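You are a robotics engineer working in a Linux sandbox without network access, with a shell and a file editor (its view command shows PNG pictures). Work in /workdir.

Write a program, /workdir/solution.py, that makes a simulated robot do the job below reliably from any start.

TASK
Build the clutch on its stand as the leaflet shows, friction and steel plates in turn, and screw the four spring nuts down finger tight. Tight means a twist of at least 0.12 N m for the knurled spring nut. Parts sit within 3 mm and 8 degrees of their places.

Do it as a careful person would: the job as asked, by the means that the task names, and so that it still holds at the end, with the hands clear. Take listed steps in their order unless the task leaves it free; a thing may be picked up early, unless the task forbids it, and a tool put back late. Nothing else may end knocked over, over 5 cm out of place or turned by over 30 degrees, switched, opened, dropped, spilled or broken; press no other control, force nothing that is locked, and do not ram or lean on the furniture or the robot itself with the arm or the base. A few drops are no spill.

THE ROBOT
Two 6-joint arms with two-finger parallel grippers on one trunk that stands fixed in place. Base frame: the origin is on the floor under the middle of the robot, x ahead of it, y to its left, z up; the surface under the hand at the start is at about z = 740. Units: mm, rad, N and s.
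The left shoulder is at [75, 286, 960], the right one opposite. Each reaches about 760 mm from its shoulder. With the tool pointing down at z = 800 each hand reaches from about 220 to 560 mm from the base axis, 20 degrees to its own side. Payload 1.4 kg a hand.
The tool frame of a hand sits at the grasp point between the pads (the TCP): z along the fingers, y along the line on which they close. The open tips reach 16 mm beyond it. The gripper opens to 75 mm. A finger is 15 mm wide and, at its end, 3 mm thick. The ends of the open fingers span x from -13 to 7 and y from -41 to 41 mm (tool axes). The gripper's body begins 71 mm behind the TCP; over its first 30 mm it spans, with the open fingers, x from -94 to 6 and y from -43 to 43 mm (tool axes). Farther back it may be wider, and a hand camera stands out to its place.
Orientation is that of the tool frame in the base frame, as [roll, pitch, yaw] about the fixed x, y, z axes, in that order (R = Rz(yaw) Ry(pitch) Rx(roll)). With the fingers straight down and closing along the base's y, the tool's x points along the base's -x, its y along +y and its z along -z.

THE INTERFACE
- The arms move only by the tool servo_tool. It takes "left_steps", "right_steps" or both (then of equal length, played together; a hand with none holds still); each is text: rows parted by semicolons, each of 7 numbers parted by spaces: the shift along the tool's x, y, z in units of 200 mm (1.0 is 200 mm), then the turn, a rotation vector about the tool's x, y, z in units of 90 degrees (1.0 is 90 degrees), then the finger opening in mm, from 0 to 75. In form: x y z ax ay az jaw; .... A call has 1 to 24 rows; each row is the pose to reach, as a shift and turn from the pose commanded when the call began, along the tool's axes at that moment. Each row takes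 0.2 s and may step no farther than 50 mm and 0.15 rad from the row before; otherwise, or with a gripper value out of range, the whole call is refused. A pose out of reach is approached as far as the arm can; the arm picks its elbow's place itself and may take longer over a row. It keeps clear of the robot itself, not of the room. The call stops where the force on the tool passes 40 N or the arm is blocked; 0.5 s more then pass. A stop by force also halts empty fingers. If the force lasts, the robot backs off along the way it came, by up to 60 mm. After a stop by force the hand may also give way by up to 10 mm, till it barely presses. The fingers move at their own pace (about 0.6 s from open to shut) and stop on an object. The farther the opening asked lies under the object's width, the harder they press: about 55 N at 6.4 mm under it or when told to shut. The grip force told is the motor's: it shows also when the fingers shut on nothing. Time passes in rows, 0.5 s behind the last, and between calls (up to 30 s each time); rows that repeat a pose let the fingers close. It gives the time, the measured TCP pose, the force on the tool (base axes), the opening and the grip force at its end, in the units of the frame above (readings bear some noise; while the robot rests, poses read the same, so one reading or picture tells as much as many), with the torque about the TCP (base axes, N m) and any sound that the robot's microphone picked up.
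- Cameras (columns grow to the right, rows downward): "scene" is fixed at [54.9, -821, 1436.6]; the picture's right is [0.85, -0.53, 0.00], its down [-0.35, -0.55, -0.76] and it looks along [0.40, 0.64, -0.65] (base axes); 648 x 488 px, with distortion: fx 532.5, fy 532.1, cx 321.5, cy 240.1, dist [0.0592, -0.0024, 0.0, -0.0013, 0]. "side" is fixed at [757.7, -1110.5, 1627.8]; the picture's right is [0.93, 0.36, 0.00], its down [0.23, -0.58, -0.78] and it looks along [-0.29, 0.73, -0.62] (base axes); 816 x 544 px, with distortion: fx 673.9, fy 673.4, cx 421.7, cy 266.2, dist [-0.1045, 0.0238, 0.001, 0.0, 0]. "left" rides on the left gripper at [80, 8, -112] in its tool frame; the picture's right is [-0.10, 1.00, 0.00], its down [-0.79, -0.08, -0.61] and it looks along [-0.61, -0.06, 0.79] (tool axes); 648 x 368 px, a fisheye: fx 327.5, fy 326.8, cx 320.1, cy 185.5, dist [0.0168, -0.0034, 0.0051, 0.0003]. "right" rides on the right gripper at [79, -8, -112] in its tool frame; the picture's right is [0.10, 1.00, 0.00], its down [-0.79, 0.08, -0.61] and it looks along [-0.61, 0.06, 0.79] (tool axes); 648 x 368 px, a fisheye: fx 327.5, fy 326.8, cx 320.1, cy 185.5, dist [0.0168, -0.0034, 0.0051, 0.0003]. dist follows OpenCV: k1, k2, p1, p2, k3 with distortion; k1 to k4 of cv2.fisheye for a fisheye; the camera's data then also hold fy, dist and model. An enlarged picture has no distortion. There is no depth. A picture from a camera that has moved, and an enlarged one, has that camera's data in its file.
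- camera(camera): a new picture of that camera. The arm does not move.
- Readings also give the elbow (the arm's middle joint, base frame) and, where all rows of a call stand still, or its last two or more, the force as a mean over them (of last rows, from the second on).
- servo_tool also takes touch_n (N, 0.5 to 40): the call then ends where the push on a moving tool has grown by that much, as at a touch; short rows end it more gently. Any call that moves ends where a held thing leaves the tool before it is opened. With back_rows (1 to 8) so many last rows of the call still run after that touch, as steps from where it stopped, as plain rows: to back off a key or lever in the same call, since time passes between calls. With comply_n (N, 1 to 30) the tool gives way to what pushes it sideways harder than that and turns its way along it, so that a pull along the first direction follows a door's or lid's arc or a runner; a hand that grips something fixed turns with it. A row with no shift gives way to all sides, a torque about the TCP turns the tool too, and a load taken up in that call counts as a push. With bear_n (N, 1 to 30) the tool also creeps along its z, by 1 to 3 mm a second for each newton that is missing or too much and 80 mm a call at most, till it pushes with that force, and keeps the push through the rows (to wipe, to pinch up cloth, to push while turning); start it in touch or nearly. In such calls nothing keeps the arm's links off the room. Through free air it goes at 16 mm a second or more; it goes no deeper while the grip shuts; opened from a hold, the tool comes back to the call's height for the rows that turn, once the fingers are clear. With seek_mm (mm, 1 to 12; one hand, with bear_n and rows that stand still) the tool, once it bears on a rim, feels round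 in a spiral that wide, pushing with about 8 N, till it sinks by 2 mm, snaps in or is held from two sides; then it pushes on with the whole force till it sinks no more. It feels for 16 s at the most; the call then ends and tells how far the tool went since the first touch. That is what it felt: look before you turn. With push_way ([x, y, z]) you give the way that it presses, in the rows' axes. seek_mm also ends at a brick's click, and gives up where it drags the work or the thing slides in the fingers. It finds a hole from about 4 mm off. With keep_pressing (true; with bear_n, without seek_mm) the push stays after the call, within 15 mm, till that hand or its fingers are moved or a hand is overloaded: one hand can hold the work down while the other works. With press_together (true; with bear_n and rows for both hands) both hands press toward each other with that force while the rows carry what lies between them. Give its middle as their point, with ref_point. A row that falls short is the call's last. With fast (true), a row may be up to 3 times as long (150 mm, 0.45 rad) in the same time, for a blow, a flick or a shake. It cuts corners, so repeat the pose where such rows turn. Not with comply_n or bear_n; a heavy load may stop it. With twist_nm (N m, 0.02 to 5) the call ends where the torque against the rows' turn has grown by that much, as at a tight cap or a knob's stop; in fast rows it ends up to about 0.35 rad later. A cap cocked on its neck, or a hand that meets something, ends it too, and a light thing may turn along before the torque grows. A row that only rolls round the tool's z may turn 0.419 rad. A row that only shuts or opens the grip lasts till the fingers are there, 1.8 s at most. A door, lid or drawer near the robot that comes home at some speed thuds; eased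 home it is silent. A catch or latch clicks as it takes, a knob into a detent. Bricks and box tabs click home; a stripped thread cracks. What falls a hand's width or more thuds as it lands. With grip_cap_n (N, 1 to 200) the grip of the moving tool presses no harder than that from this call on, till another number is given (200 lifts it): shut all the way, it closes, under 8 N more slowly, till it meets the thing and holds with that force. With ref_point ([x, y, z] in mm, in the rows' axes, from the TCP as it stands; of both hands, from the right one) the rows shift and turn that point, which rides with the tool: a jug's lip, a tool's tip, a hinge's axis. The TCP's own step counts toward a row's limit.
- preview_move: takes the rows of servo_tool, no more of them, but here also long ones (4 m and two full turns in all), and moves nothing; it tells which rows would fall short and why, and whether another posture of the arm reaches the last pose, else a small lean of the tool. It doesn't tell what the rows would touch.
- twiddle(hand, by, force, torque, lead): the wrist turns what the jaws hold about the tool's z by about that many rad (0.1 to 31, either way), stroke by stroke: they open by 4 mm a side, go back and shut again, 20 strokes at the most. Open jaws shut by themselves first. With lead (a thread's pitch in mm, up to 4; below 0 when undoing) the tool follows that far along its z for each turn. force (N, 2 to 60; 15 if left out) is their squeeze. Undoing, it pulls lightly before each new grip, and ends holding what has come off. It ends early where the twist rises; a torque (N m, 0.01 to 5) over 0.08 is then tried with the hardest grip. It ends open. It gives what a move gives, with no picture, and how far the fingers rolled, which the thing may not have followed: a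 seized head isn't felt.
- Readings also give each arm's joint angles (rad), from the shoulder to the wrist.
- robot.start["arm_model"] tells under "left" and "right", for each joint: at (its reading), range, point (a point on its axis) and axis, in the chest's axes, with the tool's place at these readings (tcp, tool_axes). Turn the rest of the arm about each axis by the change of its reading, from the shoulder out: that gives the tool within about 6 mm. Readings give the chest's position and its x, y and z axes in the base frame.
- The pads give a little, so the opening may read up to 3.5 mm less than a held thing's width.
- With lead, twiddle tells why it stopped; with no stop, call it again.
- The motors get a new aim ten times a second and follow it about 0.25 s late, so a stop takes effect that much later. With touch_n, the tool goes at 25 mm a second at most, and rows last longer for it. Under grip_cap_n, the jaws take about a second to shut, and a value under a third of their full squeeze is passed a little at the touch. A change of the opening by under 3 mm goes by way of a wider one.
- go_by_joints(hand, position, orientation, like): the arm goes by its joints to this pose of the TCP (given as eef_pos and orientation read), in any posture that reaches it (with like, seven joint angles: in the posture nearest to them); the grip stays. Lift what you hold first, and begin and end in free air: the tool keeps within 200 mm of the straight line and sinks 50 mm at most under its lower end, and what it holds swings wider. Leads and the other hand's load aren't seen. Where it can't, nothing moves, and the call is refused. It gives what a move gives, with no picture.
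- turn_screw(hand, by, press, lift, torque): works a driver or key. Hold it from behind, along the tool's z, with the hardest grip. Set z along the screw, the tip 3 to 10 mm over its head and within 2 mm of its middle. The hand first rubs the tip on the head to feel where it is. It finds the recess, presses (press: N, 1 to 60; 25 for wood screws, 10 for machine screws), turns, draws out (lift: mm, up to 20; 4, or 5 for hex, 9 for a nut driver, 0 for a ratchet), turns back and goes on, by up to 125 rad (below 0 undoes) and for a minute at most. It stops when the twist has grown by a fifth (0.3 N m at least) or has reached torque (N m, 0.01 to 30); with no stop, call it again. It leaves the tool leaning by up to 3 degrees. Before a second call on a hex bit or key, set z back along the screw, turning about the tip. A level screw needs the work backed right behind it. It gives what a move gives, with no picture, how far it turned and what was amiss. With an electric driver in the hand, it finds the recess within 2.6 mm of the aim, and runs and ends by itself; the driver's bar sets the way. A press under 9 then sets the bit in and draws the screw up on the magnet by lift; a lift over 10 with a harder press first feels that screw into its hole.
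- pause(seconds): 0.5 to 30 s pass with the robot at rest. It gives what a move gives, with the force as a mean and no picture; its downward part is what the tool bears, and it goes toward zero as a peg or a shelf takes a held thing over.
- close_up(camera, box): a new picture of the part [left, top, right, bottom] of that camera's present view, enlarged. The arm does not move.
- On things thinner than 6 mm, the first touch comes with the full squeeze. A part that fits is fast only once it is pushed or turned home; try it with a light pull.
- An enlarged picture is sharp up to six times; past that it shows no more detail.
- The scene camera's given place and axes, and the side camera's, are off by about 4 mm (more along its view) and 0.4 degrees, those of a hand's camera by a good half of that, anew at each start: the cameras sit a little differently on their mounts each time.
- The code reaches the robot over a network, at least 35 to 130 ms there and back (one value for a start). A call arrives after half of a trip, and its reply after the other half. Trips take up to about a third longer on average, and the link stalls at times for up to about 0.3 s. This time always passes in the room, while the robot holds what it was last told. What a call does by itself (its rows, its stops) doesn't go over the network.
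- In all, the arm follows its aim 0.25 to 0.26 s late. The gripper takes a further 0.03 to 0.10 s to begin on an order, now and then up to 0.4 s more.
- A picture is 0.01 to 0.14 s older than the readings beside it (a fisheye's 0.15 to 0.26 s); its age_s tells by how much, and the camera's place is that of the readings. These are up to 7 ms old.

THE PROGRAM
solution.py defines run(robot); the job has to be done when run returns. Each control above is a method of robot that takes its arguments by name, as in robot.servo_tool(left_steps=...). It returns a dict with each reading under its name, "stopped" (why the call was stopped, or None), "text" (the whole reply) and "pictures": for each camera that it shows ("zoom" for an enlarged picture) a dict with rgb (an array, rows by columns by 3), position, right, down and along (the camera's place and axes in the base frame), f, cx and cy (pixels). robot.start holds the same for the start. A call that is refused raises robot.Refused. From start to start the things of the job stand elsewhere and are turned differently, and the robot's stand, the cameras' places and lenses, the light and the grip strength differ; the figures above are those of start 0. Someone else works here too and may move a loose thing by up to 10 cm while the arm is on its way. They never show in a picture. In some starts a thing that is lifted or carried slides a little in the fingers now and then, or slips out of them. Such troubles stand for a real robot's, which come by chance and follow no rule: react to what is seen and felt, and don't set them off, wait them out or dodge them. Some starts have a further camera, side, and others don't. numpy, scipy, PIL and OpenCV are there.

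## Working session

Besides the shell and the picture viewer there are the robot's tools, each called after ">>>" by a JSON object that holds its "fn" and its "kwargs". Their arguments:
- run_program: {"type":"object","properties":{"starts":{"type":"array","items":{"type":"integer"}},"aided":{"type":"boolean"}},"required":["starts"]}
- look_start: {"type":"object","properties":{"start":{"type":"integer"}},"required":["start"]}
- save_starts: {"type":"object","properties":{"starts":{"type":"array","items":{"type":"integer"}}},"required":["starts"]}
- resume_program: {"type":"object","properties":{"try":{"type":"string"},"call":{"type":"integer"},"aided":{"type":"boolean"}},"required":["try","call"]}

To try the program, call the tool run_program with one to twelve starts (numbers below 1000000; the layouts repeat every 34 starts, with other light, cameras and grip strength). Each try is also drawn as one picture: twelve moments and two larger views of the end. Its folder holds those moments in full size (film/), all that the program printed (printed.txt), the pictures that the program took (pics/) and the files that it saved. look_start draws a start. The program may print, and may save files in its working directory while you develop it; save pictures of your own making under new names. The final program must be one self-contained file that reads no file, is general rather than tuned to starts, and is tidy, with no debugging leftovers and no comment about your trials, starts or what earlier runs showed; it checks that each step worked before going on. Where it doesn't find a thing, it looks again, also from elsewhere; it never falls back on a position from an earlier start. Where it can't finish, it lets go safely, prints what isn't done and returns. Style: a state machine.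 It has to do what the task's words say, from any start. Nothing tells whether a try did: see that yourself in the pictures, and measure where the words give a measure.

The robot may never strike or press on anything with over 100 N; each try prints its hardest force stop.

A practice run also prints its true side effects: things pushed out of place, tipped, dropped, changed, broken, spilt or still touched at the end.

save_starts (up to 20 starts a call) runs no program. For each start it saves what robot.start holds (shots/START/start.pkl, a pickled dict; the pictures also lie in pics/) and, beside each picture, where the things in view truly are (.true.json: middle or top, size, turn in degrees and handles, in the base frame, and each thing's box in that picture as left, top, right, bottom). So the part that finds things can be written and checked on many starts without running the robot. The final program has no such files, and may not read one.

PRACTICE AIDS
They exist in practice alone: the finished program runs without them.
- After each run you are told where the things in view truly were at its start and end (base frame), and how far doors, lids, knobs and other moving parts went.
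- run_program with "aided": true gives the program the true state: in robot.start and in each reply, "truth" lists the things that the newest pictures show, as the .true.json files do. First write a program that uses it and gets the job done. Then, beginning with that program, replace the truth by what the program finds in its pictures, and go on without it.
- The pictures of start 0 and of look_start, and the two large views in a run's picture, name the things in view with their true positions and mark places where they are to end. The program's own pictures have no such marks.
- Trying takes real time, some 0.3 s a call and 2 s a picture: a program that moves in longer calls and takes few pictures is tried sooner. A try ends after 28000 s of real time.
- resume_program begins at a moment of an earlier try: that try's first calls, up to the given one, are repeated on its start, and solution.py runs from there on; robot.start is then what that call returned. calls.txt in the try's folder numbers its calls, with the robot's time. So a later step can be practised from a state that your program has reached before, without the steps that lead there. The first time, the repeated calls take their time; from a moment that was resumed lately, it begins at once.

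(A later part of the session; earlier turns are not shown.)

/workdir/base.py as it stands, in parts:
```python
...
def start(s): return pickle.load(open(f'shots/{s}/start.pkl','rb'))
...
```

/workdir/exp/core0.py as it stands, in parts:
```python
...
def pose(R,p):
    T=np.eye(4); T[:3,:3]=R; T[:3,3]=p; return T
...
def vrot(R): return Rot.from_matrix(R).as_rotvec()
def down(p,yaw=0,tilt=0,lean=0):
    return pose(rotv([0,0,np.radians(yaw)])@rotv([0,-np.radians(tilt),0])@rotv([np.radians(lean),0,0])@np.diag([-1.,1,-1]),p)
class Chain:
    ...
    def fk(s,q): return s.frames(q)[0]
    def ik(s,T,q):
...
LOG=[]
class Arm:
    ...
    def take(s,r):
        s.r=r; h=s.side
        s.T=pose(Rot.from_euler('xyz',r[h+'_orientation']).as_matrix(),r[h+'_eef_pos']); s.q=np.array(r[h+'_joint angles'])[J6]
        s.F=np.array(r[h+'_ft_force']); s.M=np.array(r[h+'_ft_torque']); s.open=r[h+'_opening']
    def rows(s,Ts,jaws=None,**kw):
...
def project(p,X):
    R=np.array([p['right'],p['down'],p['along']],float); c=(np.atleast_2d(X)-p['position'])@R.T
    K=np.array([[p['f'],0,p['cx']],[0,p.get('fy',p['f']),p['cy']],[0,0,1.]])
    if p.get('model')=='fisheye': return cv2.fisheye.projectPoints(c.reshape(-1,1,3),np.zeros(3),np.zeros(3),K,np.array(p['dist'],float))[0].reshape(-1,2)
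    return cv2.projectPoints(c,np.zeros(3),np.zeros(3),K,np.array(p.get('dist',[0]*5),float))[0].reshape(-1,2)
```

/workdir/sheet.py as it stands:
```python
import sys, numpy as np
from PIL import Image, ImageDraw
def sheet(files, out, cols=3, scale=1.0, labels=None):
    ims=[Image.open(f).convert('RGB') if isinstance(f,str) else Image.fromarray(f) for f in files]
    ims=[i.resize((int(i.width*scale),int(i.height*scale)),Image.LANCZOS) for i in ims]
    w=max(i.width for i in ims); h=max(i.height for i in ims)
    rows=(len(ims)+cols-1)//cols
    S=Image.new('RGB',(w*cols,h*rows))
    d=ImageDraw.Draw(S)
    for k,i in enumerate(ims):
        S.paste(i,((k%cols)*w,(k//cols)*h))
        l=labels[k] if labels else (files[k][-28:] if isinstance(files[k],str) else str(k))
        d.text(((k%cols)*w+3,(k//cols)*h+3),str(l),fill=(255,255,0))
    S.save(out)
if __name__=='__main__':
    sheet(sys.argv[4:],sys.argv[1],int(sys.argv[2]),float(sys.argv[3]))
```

>>> {"fn": "run_program", "kwargs": {"starts": [0]}}

```text
start 0: the program ran to its end; ended at 45 s after 59 calls; force stops 0; side effects: none; picture: runs/004_start0/film.png
truly, at the start (base frame, mm): bronze bush middle [540.0, -20.0, 759.0], turned -179.0 degrees; clutch basket middle [357.0, 105.0, 764.0], turned -90.0 degrees; thrust washer middle [313.0, 2.0, 758.0], turned -90.0 degrees; clutch hub middle [295.0, -331.0, 776.0], turned 158.0 degrees; friction plate middle [513.0, 105.0, 758.0], turned -90.0 degrees; steel plate middle [513.0, -470.0, 758.0], turned -90.0 degrees; friction plate middle [513.0, 250.0, 758.0], turned -90.0 degrees; steel plate middle [357.0, -470.0, 758.0], turned -90.0 degrees; friction plate middle [357.0, 250.0, 758.0], turned -90.0 degrees; pressure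 plate middle [542.0, -334.0, 759.0], turned 31.0 degrees; release bearing middle [247.0, -58.0, 744.0], turned 67.0 degrees; clutch spring middle [240.0, 56.0, 750.0], turned -15.0 degrees; clutch spring middle [434.0, -346.0, 760.0], turned -107.0 degrees; clutch spring middle [416.0, -311.0, 760.0], turned -122.0 degrees; clutch spring middle [437.0, -245.0, 760.0], turned 157.0 degrees; lifter pin middle [418.0, -388.0, 760.0], turned 16.0 degrees
truly, at the end (base frame, mm): bronze bush middle [540.0, -20.0, 759.0], turned -179.0 degrees; clutch basket middle [357.0, 105.0, 764.0], turned -90.0 degrees; thrust washer middle [313.0, 2.0, 758.0], turned -90.0 degrees; clutch hub middle [295.0, -331.0, 776.0], turned 158.0 degrees; friction plate middle [513.0, 105.0, 758.0], turned -90.0 degrees; steel plate middle [513.0, -470.0, 758.0], turned -90.0 degrees; friction plate middle [513.0, 250.0, 758.0], turned -90.0 degrees; steel plate middle [357.0, -470.0, 758.0], turned -90.0 degrees; friction plate middle [357.0, 250.0, 758.0], turned -90.0 degrees; pressure plate middle [542.0, -334.0, 759.0], turned 31.0 degrees; release bearing middle [247.0, -58.0, 744.0], turned 67.0 degrees; clutch spring middle [240.0, 56.0, 750.0], turned -15.0 degrees; clutch spring middle [434.0, -346.0, 760.0], turned -107.0 degrees; clutch spring middle [416.0, -311.0, 760.0], turned -122.0 degrees; clutch spring middle [437.0, -245.0, 760.0], turned 157.0 degrees; lifter pin middle [418.0, -388.0, 760.0], turned 16.0 degrees
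0.67  0.11  0.27 -0.21  0.11] [-0.2  0.   0.4] [-0.05  0.01  0.01]
2 1 [-1.7 -1.4 -4.3] [-1.7  -1.4  -5.3  -0.25  0.95 -0.2 ] [-0.13  0.55  0.23  0.04 -0.21  0.11] [-0.8 -0.3 -0.4] [-0.04 -0.01  0.  ]
2 2 [-1.7 -1.4 -4.1] [-1.7  -1.4  -6.1  -0.25  0.95 -0.2 ] [-0.13  0.54  0.48 -0.08 -0.21  0.11] [-1.  -0.2 -1.5] [ 0.    0.   -0.03]
2 3 [-1.6 -1.5 -3.1] [-1.6  -1.5  -6.1  -0.23  0.89 -0.2 ] [-0.13  0.53  0.55 -0.2  -0.21  0.11] [-1.3 -0.7 -1.6] [ 0.02 -0.05  0.01]
2 4 [-1.2 -1.1 -1.5] [-1.2  -1.1  -5.5  -0.19  0.79 -0.2 ] [-0.13  0.52  0.4  -0.15 -0.21  0.11] [-1.3 -1.  -1.7] [0.03 0.   0.01]
2 6 [ 0.1 -0.1  2. ] [ 0.1  -0.1  -4.    0.06  0.45 -0.2 ] [-0.13  0.49  0.1  -0.22 -0.21  0.11] [ 2.1  1.  -0.3] [ 0.01  0.   -0.01]
2 8 [-1.3 -1.3  2.4] [-1.3  -1.3  -5.6  -0.13  0.8  -0.2 ] [-0.13  0.46  0.49 -0.19 -0.21  0.11] [-1.1 -0.3 -1.5] [ 0.   -0.04  0.02]
2 10 [-0.1 -0.6  6.5] [-0.1  -0.6  -3.5  -0.09  0.52 -0.2 ] [-0.13  0.42  0.05 -0.1  -0.1   0.11] [-2.5 -0.6 -0.7] [-0.01  0.01  0.01]
2 9 [ 0.4 -0.2  6.6] [ 0.4  -0.2  -2.4  -0.03  0.35 -0.2 ] [-0.13  0.45 -0.22  0.09 -0.21  0.11] [2.7 0.  0.7] [0.01 0.   0.03]
2 8 [-0.2  0.   5.7] [-0.2   0.   -2.3  -0.05  0.41 -0.08] [-0.01  0.46 -0.2   0.21 -0.21  0.11] [1.5 0.7 0.4] [-0.01  0.01  0.02]
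2 7 [-0.3 -0.1  5.6] [-0.3  -0.1  -1.4  -0.09  0.52 -0.08] [-0.01  0.48 -0.45  0.45 -0.21  0.11] [ 0.2  0.4 -0.4] [0.   0.03 0.02]
2 6 [-0.5 -0.5  3.7] [-0.5  -0.5  -2.3  -0.09  0.52 -0.2 ] [-0.13  0.5  -0.31  0.29 -0.21  0.11] [2.1 0.6 0.8] [-0.04  0.02  0.01]
2 4 [-0.3 -0.2  3.6] [-0.3  -0.2  -0.4  -0.09  0.52 -0.08] [-0.13  0.52 -0.81  0.65 -0.21  0.11] [2.  0.5 0.3] [-0.01  0.02  0.02]
2 2 [-0.2 -0.3  0.7] [-0.2  -0.3  -1.3  -0.09  0.52 -0.2 ] [-0.13  0.54 -0.61  0.55 -0.21  0.11] [2.5 0.5 0. ] [-0.02 -0.01 -0.03]
2 0 [-0.1 -0.6 -1.2] [-0.1  -0.6  -1.2  -0.05  0.41 -0.2 ] [-0.13  0.56 -0.7   0.5  -0.21  0.11] [2.9 1.7 1.5] [-0.02  0.03  0.01]
2 -2 [-0.7  0.  -4.8] [-0.7   0.   -2.8  -0.13  0.62 -0.08] [-0.01  0.57 -0.37  0.28 -0.21  0.11] [1.4 0.8 0.9] [-0.02 -0.01  0.02]
2 -4 [-1.1 -0.5 -8. ] [-1.1  -0.5  -4.   -0.15  0.68 -0.2 ] [-0.13  0.57 -0.02  0.22 -0.21  0.11] [2.1 0.8 0.7] [-0.01  0.03 -0.02]
2 0 [-2.4 -1.  -7.5] [-2.4  -1.   -7.5  -0.23  1.07 -0.2 ] [-0.13  0.56  0.91 -0.42 -0.1   0.11] [-2.   0.2 -0.4] [ 0.05 -0.01 -0.03]
23.12225317955017
right hand would fall short: row 1 (row 1: joint 4 at its end (1 is at the shoulder); short by 371.0 mm and 0.0 rad; no clear posture reaches the last pose from here)
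```

```bash
cd /workdir; d=$(ls -d runs/* | tail -1); ls $d $d/pics; cat $d/printed.txt
```

```text
runs/004_start0:
calls.txt
film
film.png
log.pkl
pics
printed.txt
solution.py

runs/004_start0/pics:
000_left.json
000_left.png
000_right.json
000_right.png
000_scene.json
000_scene.png
000_side.json
000_side.png
005_right.json
005_right.png
006_zoom.json
006_zoom.png
007_zoom.json
007_zoom.png
008_zoom.json
008_zoom.png
0.7853546142578125 dict_keys(['stopped', 'text', 't', 'left_eef_pos', 'left_orientation', 'left_ft_force', 'left_ft_torque', 'left_opening', 'left_gripper_force', 'left_joint angles', 'left_elbow', 'right_eef_pos', 'right_orientation', 'right_ft_force', 'right_ft_torque', 'right_opening', 'right_gripper_force', 'right_joint angles', 'right_elbow', "left joints allow a turn about the tool's z of", 'chest position', 'chest axes', 'pictures']) <class 'dict'> []
t: 1.8
left_eef_pos: [298.1, 297.1, 980.3]
left_orientation: [3.138, -0.009, 3.142]
left_ft_force: [0.7, -0.4, -0.4]
left_ft_torque: [-0.02, -0.01, 0.02]
left_opening: 75.0
left_gripper_force: 0.0
left_joint angles: [0.012, 0.044, 0.0, 1.78, 1.325, 1.574, 0.012]
left_elbow: [94.1, 299.0, 1223.3]
right_eef_pos: [290.3, -165.2, 1022.5]
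right_orientation: [3.133, 0.004, -3.142]
right_ft_force: [0.3, 0.2, -0.2]
right_ft_torque: [0.0, 0.0, 0.01]
right_opening: 74.8
right_gripper_force: 0.2
right_joint angles: [0.454, 0.134, 0.0, 1.513, 1.489, 1.566, 0.454]
right_elbow: [109.7, -272.5, 1222.9]
left joints allow a turn about the tool's z of: [2.094, -2.094]
chest position: [-0.0, 0.2, 960.1]
chest axes: [[1.0, 0.0, 0.0], [0.0, 1.0, 0.0], [0.0, 0.0, 1.0]]
0.740605354309082 [ 0.4   1.4   2.4   0.33 -0.31 -0.37] [-0.15  0.52 -0.43]
pause [ 0.7   1.4   2.4   0.33 -0.31 -0.37] t: 5.1
left_eef_pos: [298.0, 297.9, 980.3]
left_orientation: [3.138, -0.007, -3.14]
left_ft_force: [1.0, -0.3, -0.6]
left_mean force: [0.11, -0.24, -0.22]
left_ft_torque: [0.01, -0.01, 0.01]
left_opening: 75.0
left_gripper_force: 0.0
left_joint angles: [0.01, 0.044, 0.0, 1.78, 1.325, 1.574, 0.012]
left_elbow: [94.1, 299.0, 1223.3]
right_eef_pos: [450.7, -128.6, 902.4]
right_orientation: [3.138, 0.007, -2.799]
right_ft_force: [-2.4, -0.8, -1.0]
right_mean force: [-2.95, -1.18, -0.88]
right_ft_torque: [0.02, -0.06, 0.0]
right_opening: 74.8
right_gripper_force: 0.0
right_joint angles: [0.405, 0.84, 0.0, 0.946, 1.349, 1.567, 0.065]
right_elbow: [257.2, -214.4, 1135.2]
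chest position: [-0.0, 0.2, 960.1]
chest axes: [[1.0, 0.0, 0.0], [0.0, 1.0, 0.0], [0.0, 0.0, 1.0]]
1.240159511566162 taken
2.49 times; it has an f, cx and cy of its own {'position': array([ 377.7, -162.2, 1013. ]), 'right': array([-0.43,  0.91,  0.  ]), 'down': array([0.71, 0.33, 0.62]), 'along': array([ 0.56,  0.27, -0.79]), 'f': 816.7, 'cx': 324.2, 'cy': 367.4, 'age_s': 0.213} (648, 648, 3)
{'position': array([ 377.7, -162.2, 1013. ]), 'right': array([-0.43,  0.91,  0.  ]), 'down': array([0.71, 0.33, 0.62]), 'along': array([ 0.56,  0.27, -0.79]), 'f': 665.6, 'cx': 1137.6, 'cy': 808.2, 'age_s': 0.19} (648, 648, 3)
0 1 [0.7 1.4 2.4] [-0.3   1.4   2.4   0.33 -0.31 -0.37] [ 0.03 -0.49  0.26 -0.26 -0.21  0.56] [-2.8 -0.9 -0.9] [-0.05  0.   -0.02]
0 2 [1.9 1.9 2.6] [-0.1   1.9   2.6   0.33 -0.31 -0.37] [ 0.08 -0.35 -0.04  0.01 -0.21  0.61] [-2.7 -0.9 -0.1] [0.02 0.   0.03]
0 3 [2.5 1.8 2.3] [-0.5   1.8   2.3   0.33 -0.31 -0.37] [ 0.13 -0.55  0.29 -0.24 -0.21  0.54] [-3.  -0.9 -0.9] [ 0.   -0.02 -0.02]
0 4 [2.9 1.9 1.7] [-1.1   1.9   1.7   0.33 -0.31 -0.37] [ 0.18 -0.58  0.58 -0.37 -0.21  0.47] [-1.9  0.  -0.1] [ 0.05  0.   -0.05]
0 6 [4.5 2.2 2.2] [-1.5   2.2   2.2   0.29 -0.2  -0.31] [ 0.27 -0.55  0.44 -0.09 -0.21  0.57] [-3.6 -0.8 -1. ] [ 0.   -0.04 -0.02]
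0 8 [7.  0.7 1.6] [-1.    0.7   1.6   0.29 -0.2  -0.37] [ 0.08 -0.7   0.73 -0.46 -0.21  0.37] [-3.1 -0.5 -0.6] [ 0.03 -0.03 -0.03]
0 10 [9.  1.  1.4] [-1.    1.    1.4   0.29 -0.2  -0.37] [ 0.06 -0.7   0.9  -0.51 -0.21  0.47] [-3.  -1.4 -1.2] [ 0.02 -0.03  0.03]
0 9 [9.3 1.  1.6] [ 0.3   1.    1.6   0.33 -0.31 -0.37] [ 0.01 -0.36  0.26 -0.23 -0.21  0.42] [-0.8 -0.6  0.2] [ 0.04 -0.01  0.  ]
0 8 [9.2 1.  1.5] [ 1.2   1.    1.5   0.33 -0.31 -0.37] [-0.04 -0.01 -0.36  0.05 -0.21  0.38] [-0.9 -0.5 -0.7] [ 0.   -0.04  0.03]
0 7 [ 6.8  0.4 -1.2] [-0.2   0.4  -1.2   0.12  0.29 -0.31] [ 0.03  0.32 -0.28  0.09 -0.21  0.33] [2.  1.1 0.1] [-0.03  0.01  0.  ]
0 6 [ 5.6  0.1 -2.8] [-0.4   0.1  -2.8  -0.09  0.52 -0.31] [-0.02  0.6  -0.49  0.31 -0.21  0.28] [2.3 1.2 0. ] [ 0.01  0.   -0.01]
0 4 [ 3.3 -0.4 -4.5] [-0.7  -0.4  -4.5  -0.19  0.97 -0.31] [-0.11  1.14 -0.85  0.71 -0.21  0.19] [2.8 0.9 0.2] [ 0.    0.01 -0.01]
0 2 [ 1.8 -0.5 -5.1] [-0.2  -0.5  -5.1  -0.23  0.89 -0.2 ] [-0.15  1.14 -0.67  0.53 -0.21  0.09] [2.2 1.6 0. ] [-0.01  0.01  0.  ]
0 0 [ 0.  -0.6 -4.7] [ 0.   -0.6  -4.7  -0.25  0.95 -0.2 ] [-0.13  1.3  -0.98  0.67 -0.21 -0.  ] [2.  1.5 0.4] [0.02 0.02 0.02]
0 -2 [-2.2 -1.1 -4.2] [-0.2  -1.1  -4.2  -0.25  0.95 -0.2 ] [-0.23  1.16 -0.97  0.74 -0.21  0.01] [2.4 0.3 0.8] [-0.02  0.    0.01]
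0 -4 [-3.5 -1.3 -4.6] [ 0.5  -1.3  -4.6  -0.25  0.95 -0.2 ] [-0.32  1.3  -1.1   0.74 -0.21 -0.03] [2.  1.7 0.5] [0.02 0.06 0.01]
0 0 [-1.5 -0.9 -2.9] [-1.5  -0.9  -2.9  -0.13  0.62 -0.31] [-0.13  0.16  0.4  -0.01 -0.21  0.11] [-3.2 -1.4 -0.4] [ 0.    0.   -0.01]
1 1 [-1.3 -0.8 -2.8] [-1.3  -1.8  -2.8  -0.09  0.52 -0.31] [-0.24  0.02  0.63 -0.23 -0.21  0.06] [-1.3 -1.3 -1.8] [ 0.   -0.02  0.  ]
1 2 [-0.1  0.1 -1.1] [-0.1  -1.9  -1.1   0.14  0.23 -0.2 ] [-0.35 -0.11  0.47 -0.22 -0.21 -0.06] [-1.8 -1.  -0.4] [-0.04 -0.02  0.  ]
1 3 [0.5 0.9 1.1] [ 0.5  -2.1   1.1   0.23 -0.04 -0.31] [-0.35 -0.24  0.13 -0.04 -0.21 -0.05] [-3.3 -1.4 -1.1] [-0.01 -0.05  0.03]
1 4 [0.6 1.7 1. ] [ 0.6  -2.3   1.    0.27 -0.15 -0.31] [-0.35 -0.37  0.37 -0.14 -0.21 -0.17] [-1.2 -0.2  0.6] [ 0.04 -0.02  0.  ]
1 6 [0.8 3.3 1.6] [ 0.8  -2.7   1.6   0.29 -0.2  -0.2 ] [-0.51 -0.54  0.47 -0.25 -0.21 -0.16] [-3.3 -1.2 -0.4] [ 0.01 -0.03  0.02]
1 8 [1.3 5.1 2. ] [ 1.3  -2.9   2.    0.29 -0.2  -0.2 ] [-0.51 -0.42  0.29 -0.19 -0.21 -0.21] [-2.8 -1.5 -0.6] [ 0.   -0.02  0.01]
1 10 [1.  6.8 1.9] [ 1.   -3.2   1.9   0.29 -0.2  -0.2 ] [-0.44 -0.71  0.69 -0.42 -0.21 -0.2 ] [-2.7 -0.8 -0.4] [-0.01 -0.04 -0.03]
1 9 [0.9 6.8 2.2] [ 0.9  -2.2   2.2   0.29 -0.2  -0.2 ] [-0.33 -0.56  0.43 -0.3  -0.21 -0.09] [ 0.3  0.5 -0.2] [-0.03 -0.02  0.02]
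1 8 [0.9 6.7 2.1] [ 0.9  -1.3   2.1   0.29 -0.2  -0.2 ] [-0.33 -0.42  0.17 -0.18 -0.22  0.02] [-0.2 -0.7 -0.3] [0.   0.02 0.01]
1 7 [1.3 6.4 2.1] [ 1.3  -0.6   2.1   0.33 -0.31 -0.31] [-0.22 -0.28 -0.08 -0.07 -0.21  0.02] [2.2 0.3 0.5] [ 0.01 -0.01  0.01]
1 6 [1.6 5.2 2.1] [ 1.6  -0.8   2.1   0.29 -0.2  -0.37] [-0.28 -0.14 -0.34  0.15 -0.21  0.13] [0.1 0.8 0.8] [-0.01 -0.01 -0.01]
1 4 [1.6 4.8 1.8] [ 1.6   0.8   1.8   0.29 -0.2  -0.37] [-0.06  0.14 -0.71  0.25 -0.21  0.35] [2.4 1.2 0.1] [ 0.01  0.03 -0.04]
1 2 [0.8 3.8 0.7] [ 0.8   1.8   0.7   0.19  0.07 -0.31] [ 0.05  0.41 -1.02  0.47 -0.21  0.46] [1.2 0.3 0.3] [-0.02 -0.03 -0.03]
1 0 [ 0.1  2.  -0.8] [ 0.1   2.   -0.8   0.1   0.34 -0.31] [ 0.1   0.67 -1.09  0.62 -0.21  0.51] [1.9 0.7 0.6] [0.   0.01 0.01]
1 -2 [-0.9 -0.6 -2.8] [-0.9   1.4  -2.8  -0.19  0.79 -0.37] [ 0.1   0.93 -0.93  0.7  -0.21  0.39] [2.9 1.7 1. ] [ 0.02 -0.02  0.01]
1 -4 [-1.  -2.7 -4.6] [-1.    1.3  -4.6  -0.24  0.95 -0.37] [ 0.15  1.07 -0.81  0.62 -0.21  0.45] [1.8 0.9 0.6] [ 0.02  0.   -0.03]
1 0 [-1.7 -1.9 -4.9] [-1.7  -1.9  -4.9  -0.24  0.95 -0.31] [-0.24  0.67  0.11  0.27 -0.21  0.11] [-0.2  0.   0.4] [-0.05  0.01  0.01]
2 1 [-1.7 -1.4 -4.3] [-1.7  -1.4  -5.3  -0.25  0.95 -0.2 ] [-0.13  0.55  0.23  0.04 -0.21  0.11] [-0.8 -0.3 -0.4] [-0.04 -0.01  0.  ]
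2 2 [-1.7 -1.4 -4.1] [-1.7  -1.4  -6.1  -0.25  0.95 -0.2 ] [-0.13  0.54  0.48 -0.08 -0.21  0.11] [-1.  -0.2 -1.5] [ 0.    0.   -0.03]
2 3 [-1.6 -1.5 -3.1] [-1.6  -1.5  -6.1  -0.23  0.89 -0.2 ] [-0.13  0.53  0.55 -0.2  -0.21  0.11] [-1.3 -0.7 -1.6] [ 0.02 -0.05  0.01]
2 4 [-1.2 -1.1 -1.5] [-1.2  -1.1  -5.5  -0.19  0.79 -0.2 ] [-0.13  0.52  0.4  -0.15 -0.21  0.11] [-1.3 -1.  -1.7] [0.03 0.   0.01]
2 6 [ 0.1 -0.1  2. ] [ 0.1  -0.1  -4.    0.06  0.45 -0.2 ] [-0.13  0.49  0.1  -0.22 -0.21  0.11] [ 2.1  1.  -0.3] [ 0.01  0.   -0.01]
2 8 [-1.3 -1.3  2.4] [-1.3  -1.3  -5.6  -0.13  0.8  -0.2 ] [-0.13  0.46  0.49 -0.19 -0.21  0.11] [-1.1 -0.3 -1.5] [ 0.   -0.04  0.02]
2 10 [-0.1 -0.6  6.5] [-0.1  -0.6  -3.5  -0.09  0.52 -0.2 ] [-0.13  0.42  0.05 -0.1  -0.1   0.11] [-2.5 -0.6 -0.7] [-0.01  0.01  0.01]
2 9 [ 0.4 -0.2  6.6] [ 0.4  -0.2  -2.4  -0.03  0.35 -0.2 ] [-0.13  0.45 -0.22  0.09 -0.21  0.11] [2.7 0.  0.7] [0.01 0.   0.03]
2 8 [-0.2  0.   5.7] [-0.2   0.   -2.3  -0.05  0.41 -0.08] [-0.01  0.46 -0.2   0.21 -0.21  0.11] [1.5 0.7 0.4] [-0.01  0.01  0.02]
2 7 [-0.3 -0.1  5.6] [-0.3  -0.1  -1.4  -0.09  0.52 -0.08] [-0.01  0.48 -0.45  0.45 -0.21  0.11] [ 0.2  0.4 -0.4] [0.   0.03 0.02]
2 6 [-0.5 -0.5  3.7] [-0.5  -0.5  -2.3  -0.09  0.52 -0.2 ] [-0.13  0.5  -0.31  0.29 -0.21  0.11] [2.1 0.6 0.8] [-0.04  0.02  0.01]
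2 4 [-0.3 -0.2  3.6] [-0.3  -0.2  -0.4  -0.09  0.52 -0.08] [-0.13  0.52 -0.81  0.65 -0.21  0.11] [2.  0.5 0.3] [-0.01  0.02  0.02]
2 2 [-0.2 -0.3  0.7] [-0.2  -0.3  -1.3  -0.09  0.52 -0.2 ] [-0.13  0.54 -0.61  0.55 -0.21  0.11] [2.5 0.5 0. ] [-0.02 -0.01 -0.03]
2 0 [-0.1 -0.6 -1.2] [-0.1  -0.6  -1.2  -0.05  0.41 -0.2 ] [-0.13  0.56 -0.7   0.5  -0.21  0.11] [2.9 1.7 1.5] [-0.02  0.03  0.01]
2 -2 [-0.7  0.  -4.8] [-0.7   0.   -2.8  -0.13  0.62 -0.08] [-0.01  0.57 -0.37  0.28 -0.21  0.11] [1.4 0.8 0.9] [-0.02 -0.01  0.02]
2 -4 [-1.1 -0.5 -8. ] [-1.1  -0.5  -4.   -0.15  0.68 -0.2 ] [-0.13  0.57 -0.02  0.22 -0.21  0.11] [2.1 0.8 0.7] [-0.01  0.03 -0.02]
2 0 [-2.4 -1.  -7.5] [-2.4  -1.   -7.5  -0.23  1.07 -0.2 ] [-0.13  0.56  0.91 -0.42 -0.1   0.11] [-2.   0.2 -0.4] [ 0.05 -0.01 -0.03]
23.12225317955017
right hand would fall short: row 1 (row 1: joint 4 at its end (1 is at the shoulder); short by 371.0 mm and 0.0 rad; no clear posture reaches the last pose from here)
```

```bash
cd /workdir; python3 sheet.py v/a.png 2 1 runs/004_start0/pics/00{5_right,8_zoom,6_zoom,7_zoom}.png
```

```text
(no output)
```

View /workdir/v/a.png

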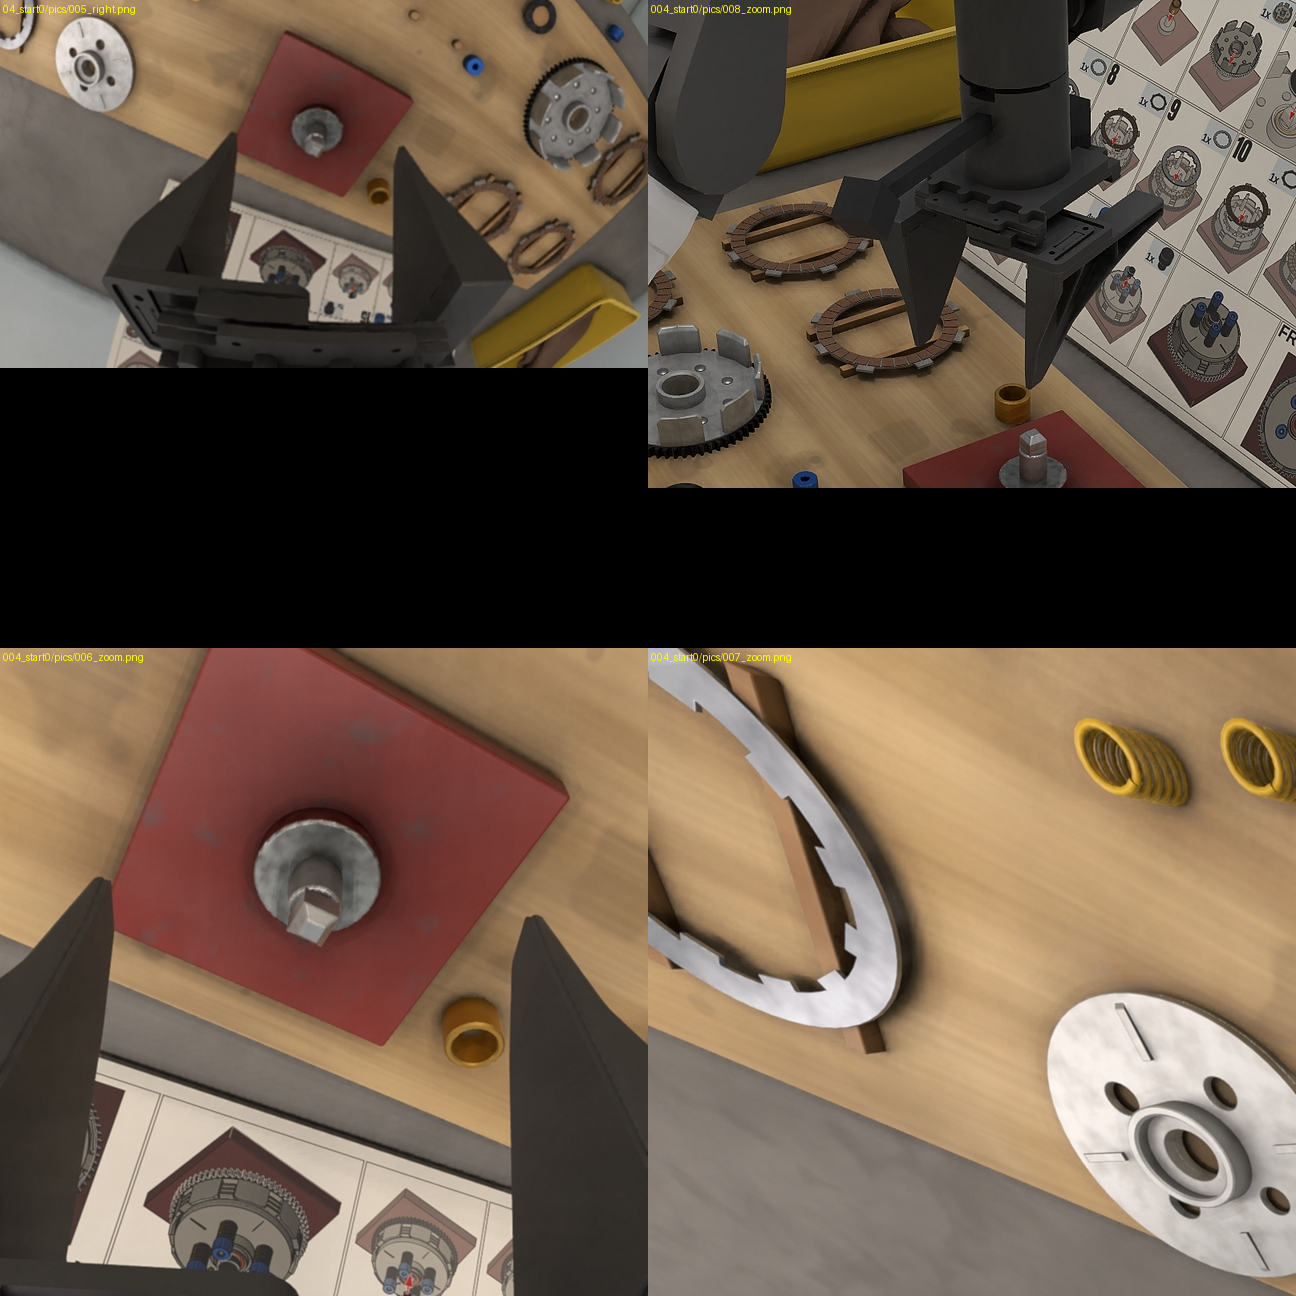

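```bash
cd /workdir; cat >> exp/core0.py <<'EOF'
def jgo(a,T):
    q0=a.ch.ik(a.cmd,a.q); q1=a.ch.ik(T,q0)
    if q1 is None: q1=a.ch.ik(T,[0,0.7,1.2,1.2,1.57,0])
    n=1
    while True:
        Ts=[a.ch.fk(q0+(q1-q0)*k/n) for k in range(n+1)]
        if all(np.linalg.norm(Ts[k+1][:3,3]-Ts[k][:3,3])<45 and np.linalg.norm(vrot(Ts[k][:3,:3].T@Ts[k+1][:3,:3]))<0.14 for k in range(n)): break
        n+=1
    Ts=Ts[1:]+[Ts[-1]]*2
    for i in range(0,len(Ts),24): r=a.rows(Ts[i:i+24])
    return r
def campose(p): return pose(Rot.from_matrix(np.array([p['right'],p['down'],p['along']]).T).as_matrix(),p['position'])
def withpose(p,T):
    q={k:v for k,v in p.items() if k!='rgb'}; q.update(position=T[:3,3],right=T[:3,0],down=T[:3,1],along=T[:3,2]); return q
EOF
cat exp/core0.py > solution.py; cat >> solution.py <<'EOF'
def run(robot):
    R=Arm(robot,'right'); L=Arm(robot,'left')
    w=[t for t in robot.start['truth'] if t['name']=='thrust washer'][0]['centre']
    S=np.array([w[0]+187,w[1]-112,762.])
    rng=np.random.default_rng(1); D=[]
    for a,o,sg in ((R,L,-1),(L,R,1)):
        jgo(o,down([300,-sg*420,1000],yaw=-sg*20))
        p0=robot.start['pictures'][a.side]; T0=a.ch.T0
        TC=np.linalg.inv(T0)@campose(p0)
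        n=0
        while n<30:
            p=np.array([rng.uniform(220,S[0]+40),S[1]+rng.uniform(-300,300),rng.uniform(850,980)])
            if p[1]*sg<-200: continue
            T=down(p,yaw=rng.uniform(-120,120),tilt=rng.uniform(-30,40),lean=rng.uniform(-12,12))
            q=a.ch.ik(T,[0,0.7,1.2,1.2,1.57,0])
            if q is None or (q<a.ch.lim[:,0]+0.1).any() or (q>a.ch.lim[:,1]-0.1).any() or q[2]<0.3: continue
            C=T@TC
            if C[2,3]<850 or (C[:3,2]@(S-C[:3,3]))<50: continue
            u=project(withpose(p0,C),S+np.array([[60,60,0],[60,-60,0],[-60,60,0],[-60,-60,0]]))
            if u[:,0].min()<40 or u[:,0].max()>600 or u[:,1].min()<25 or u[:,1].max()>190: continue
            jgo(a,T); n+=1
            r=robot.camera(camera=a.side); a.take(r) if a.side+'_eef_pos' in r else None
            f=r['pictures'][a.side]
            b=[max(0,int(u[:,0].min()-30)),max(0,int(u[:,1].min()-30)),min(648,int(u[:,0].max()+30)),int(u[:,1].max()+30)]
            z=robot.close_up(camera=a.side,box=b)['pictures']['zoom']
            D.append(dict(side=a.side,q=a.q,T=a.T,cmd=a.cmd,F=a.F,M=a.M,full=f,zoom=z,box=b))
    sc=robot.start['pictures']['scene']; u=project(sc,S)[0]
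    z=robot.close_up(camera='scene',box=[int(u[0]-60),int(u[1]-45),int(u[0]+60),int(u[1]+45)])['pictures']['zoom']
    pickle.dump(dict(D=D,scene=z,model=robot.start['arm_model'],S=S,log=LOG),open('cal.pkl','wb'))
    print(r.keys())
EOF
```

```text
(no output)
```

>>> {"fn": "run_program", "kwargs": {"starts": [0,19], "aided": true}}

```text
start 0: the program ran to its end; ended at 189 s after 183 calls; force stops 0; side effects: none; picture: runs/005_start0/film.png
truly, at the start (base frame, mm): bronze bush middle [540.0, -20.0, 759.0], turned -179.0 degrees; clutch basket middle [357.0, 105.0, 764.0], turned -90.0 degrees; thrust washer middle [313.0, 2.0, 758.0], turned -90.0 degrees; clutch hub middle [295.0, -331.0, 776.0], turned 158.0 degrees; friction plate middle [513.0, 105.0, 758.0], turned -90.0 degrees; steel plate middle [513.0, -470.0, 758.0], turned -90.0 degrees; friction plate middle [513.0, 250.0, 758.0], turned -90.0 degrees; steel plate middle [357.0, -470.0, 758.0], turned -90.0 degrees; friction plate middle [357.0, 250.0, 758.0], turned -90.0 degrees; pressure plate middle [542.0, -334.0, 759.0], turned 31.0 degrees; release bearing middle [247.0, -58.0, 744.0], turned 67.0 degrees; clutch spring middle [240.0, 56.0, 750.0], turned -15.0 degrees; clutch spring middle [434.0, -346.0, 760.0], turned -107.0 degrees; clutch spring middle [416.0, -311.0, 760.0], turned -122.0 degrees; clutch spring middle [437.0, -245.0, 760.0], turned 157.0 degrees; lifter pin middle [418.0, -388.0, 760.0], turned 16.0 degrees
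truly, at the end (base frame, mm): bronze bush middle [540.0, -20.0, 759.0], turned -179.0 degrees; clutch basket middle [357.0, 105.0, 764.0], turned -90.0 degrees; thrust washer middle [313.0, 2.0, 758.0], turned -90.0 degrees; clutch hub middle [295.0, -331.0, 776.0], turned 158.0 degrees; friction plate middle [513.0, 105.0, 758.0], turned -90.0 degrees; steel plate middle [513.0, -470.0, 758.0], turned -90.0 degrees; friction plate middle [513.0, 250.0, 758.0], turned -90.0 degrees; steel plate middle [357.0, -470.0, 758.0], turned -90.0 degrees; friction plate middle [357.0, 250.0, 758.0], turned -90.0 degrees; pressure plate middle [542.0, -334.0, 759.0], turned 31.0 degrees; release bearing middle [247.0, -58.0, 744.0], turned 67.0 degrees; clutch spring middle [240.0, 56.0, 750.0], turned -15.0 degrees; clutch spring middle [434.0, -346.0, 760.0], turned -107.0 degrees; clutch spring middle [416.0, -311.0, 760.0], turned -122.0 degrees; clutch spring middle [437.0, -245.0, 760.0], turned 157.0 degrees; lifter pin middle [418.0, -388.0, 760.0], turned 16.0 degrees
dict_keys(['stopped', 'text', 'taken', 'truth', 'pictures'])

start 19: the program ran to its end; ended at 184 s after 183 calls; force stops 0; side effects: none; picture: runs/005_start19/film.png
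truly, at the start (base frame, mm): bronze bush middle [611.0, -47.0, 752.0], turned 91.0 degrees; clutch basket middle [357.0, 105.0, 764.0], turned -90.0 degrees; thrust washer middle [313.0, 2.0, 758.0], turned -90.0 degrees; clutch hub middle [357.0, -325.0, 776.0], turned -90.0 degrees; friction plate middle [513.0, 105.0, 758.0], turned -90.0 degrees; steel plate middle [513.0, -470.0, 758.0], turned -90.0 degrees; friction plate middle [513.0, 250.0, 758.0], turned -90.0 degrees; steel plate middle [357.0, -470.0, 758.0], turned -90.0 degrees; friction plate middle [357.0, 250.0, 758.0], turned -90.0 degrees; pressure plate middle [489.0, -313.0, 759.0], turned -4.0 degrees; release bearing middle [249.0, -301.0, 744.0], turned -68.0 degrees; clutch spring middle [610.0, 133.0, 750.0], turned 130.0 degrees; clutch spring middle [280.0, -354.0, 760.0], turned -13.0 degrees; clutch spring middle [405.0, -153.0, 760.0], turned -128.0 degrees; clutch spring middle [241.0, -176.0, 750.0], turned 34.0 degrees; lifter pin middle [531.0, -216.0, 760.0], turned -58.0 degrees
truly, at the end (base frame, mm): bronze bush middle [611.0, -47.0, 752.0], turned 91.0 degrees; clutch basket middle [357.0, 105.0, 764.0], turned -90.0 degrees; thrust washer middle [313.0, 2.0, 758.0], turned -90.0 degrees; clutch hub middle [357.0, -325.0, 776.0], turned -90.0 degrees; friction plate middle [513.0, 105.0, 758.0], turned -90.0 degrees; steel plate middle [513.0, -470.0, 758.0], turned -90.0 degrees; friction plate middle [513.0, 250.0, 758.0], turned -90.0 degrees; steel plate middle [357.0, -470.0, 758.0], turned -90.0 degrees; friction plate middle [357.0, 250.0, 758.0], turned -90.0 degrees; pressure plate middle [489.0, -313.0, 759.0], turned -4.0 degrees; release bearing middle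 [249.0, -301.0, 744.0], turned -68.0 degrees; clutch spring middle [610.0, 133.0, 750.0], turned 130.0 degrees; clutch spring middle [280.0, -354.0, 760.0], turned -13.0 degrees; clutch spring middle [405.0, -153.0, 760.0], turned -128.0 degrees; clutch spring middle [241.0, -176.0, 750.0], turned 34.0 degrees; lifter pin middle [531.0, -216.0, 760.0], turned -58.0 degrees
dict_keys(['stopped', 'text', 'taken', 'truth', 'pictures'])
```

```bash
cd /workdir; ls runs; du -sh runs/*; df -h . | tail -1
```

```text
003_start0
004_start0
005_start0
005_start19
11M	runs/003_start0
7.4M	runs/004_start0
166M	runs/005_start0
169M	runs/005_start19
/dev/vda        252G  1.9G   80G   3% /
```

```bash
cd /workdir; python3 -c "
import pickle
from sheet import sheet
D=pickle.load(open('runs/005_start0/cal.pkl','rb'))['D']
sheet([d['zoom']['rgb'] for d in D[::3]],'v/a.png',5,0.5)
"
```

```text
(no output)
```

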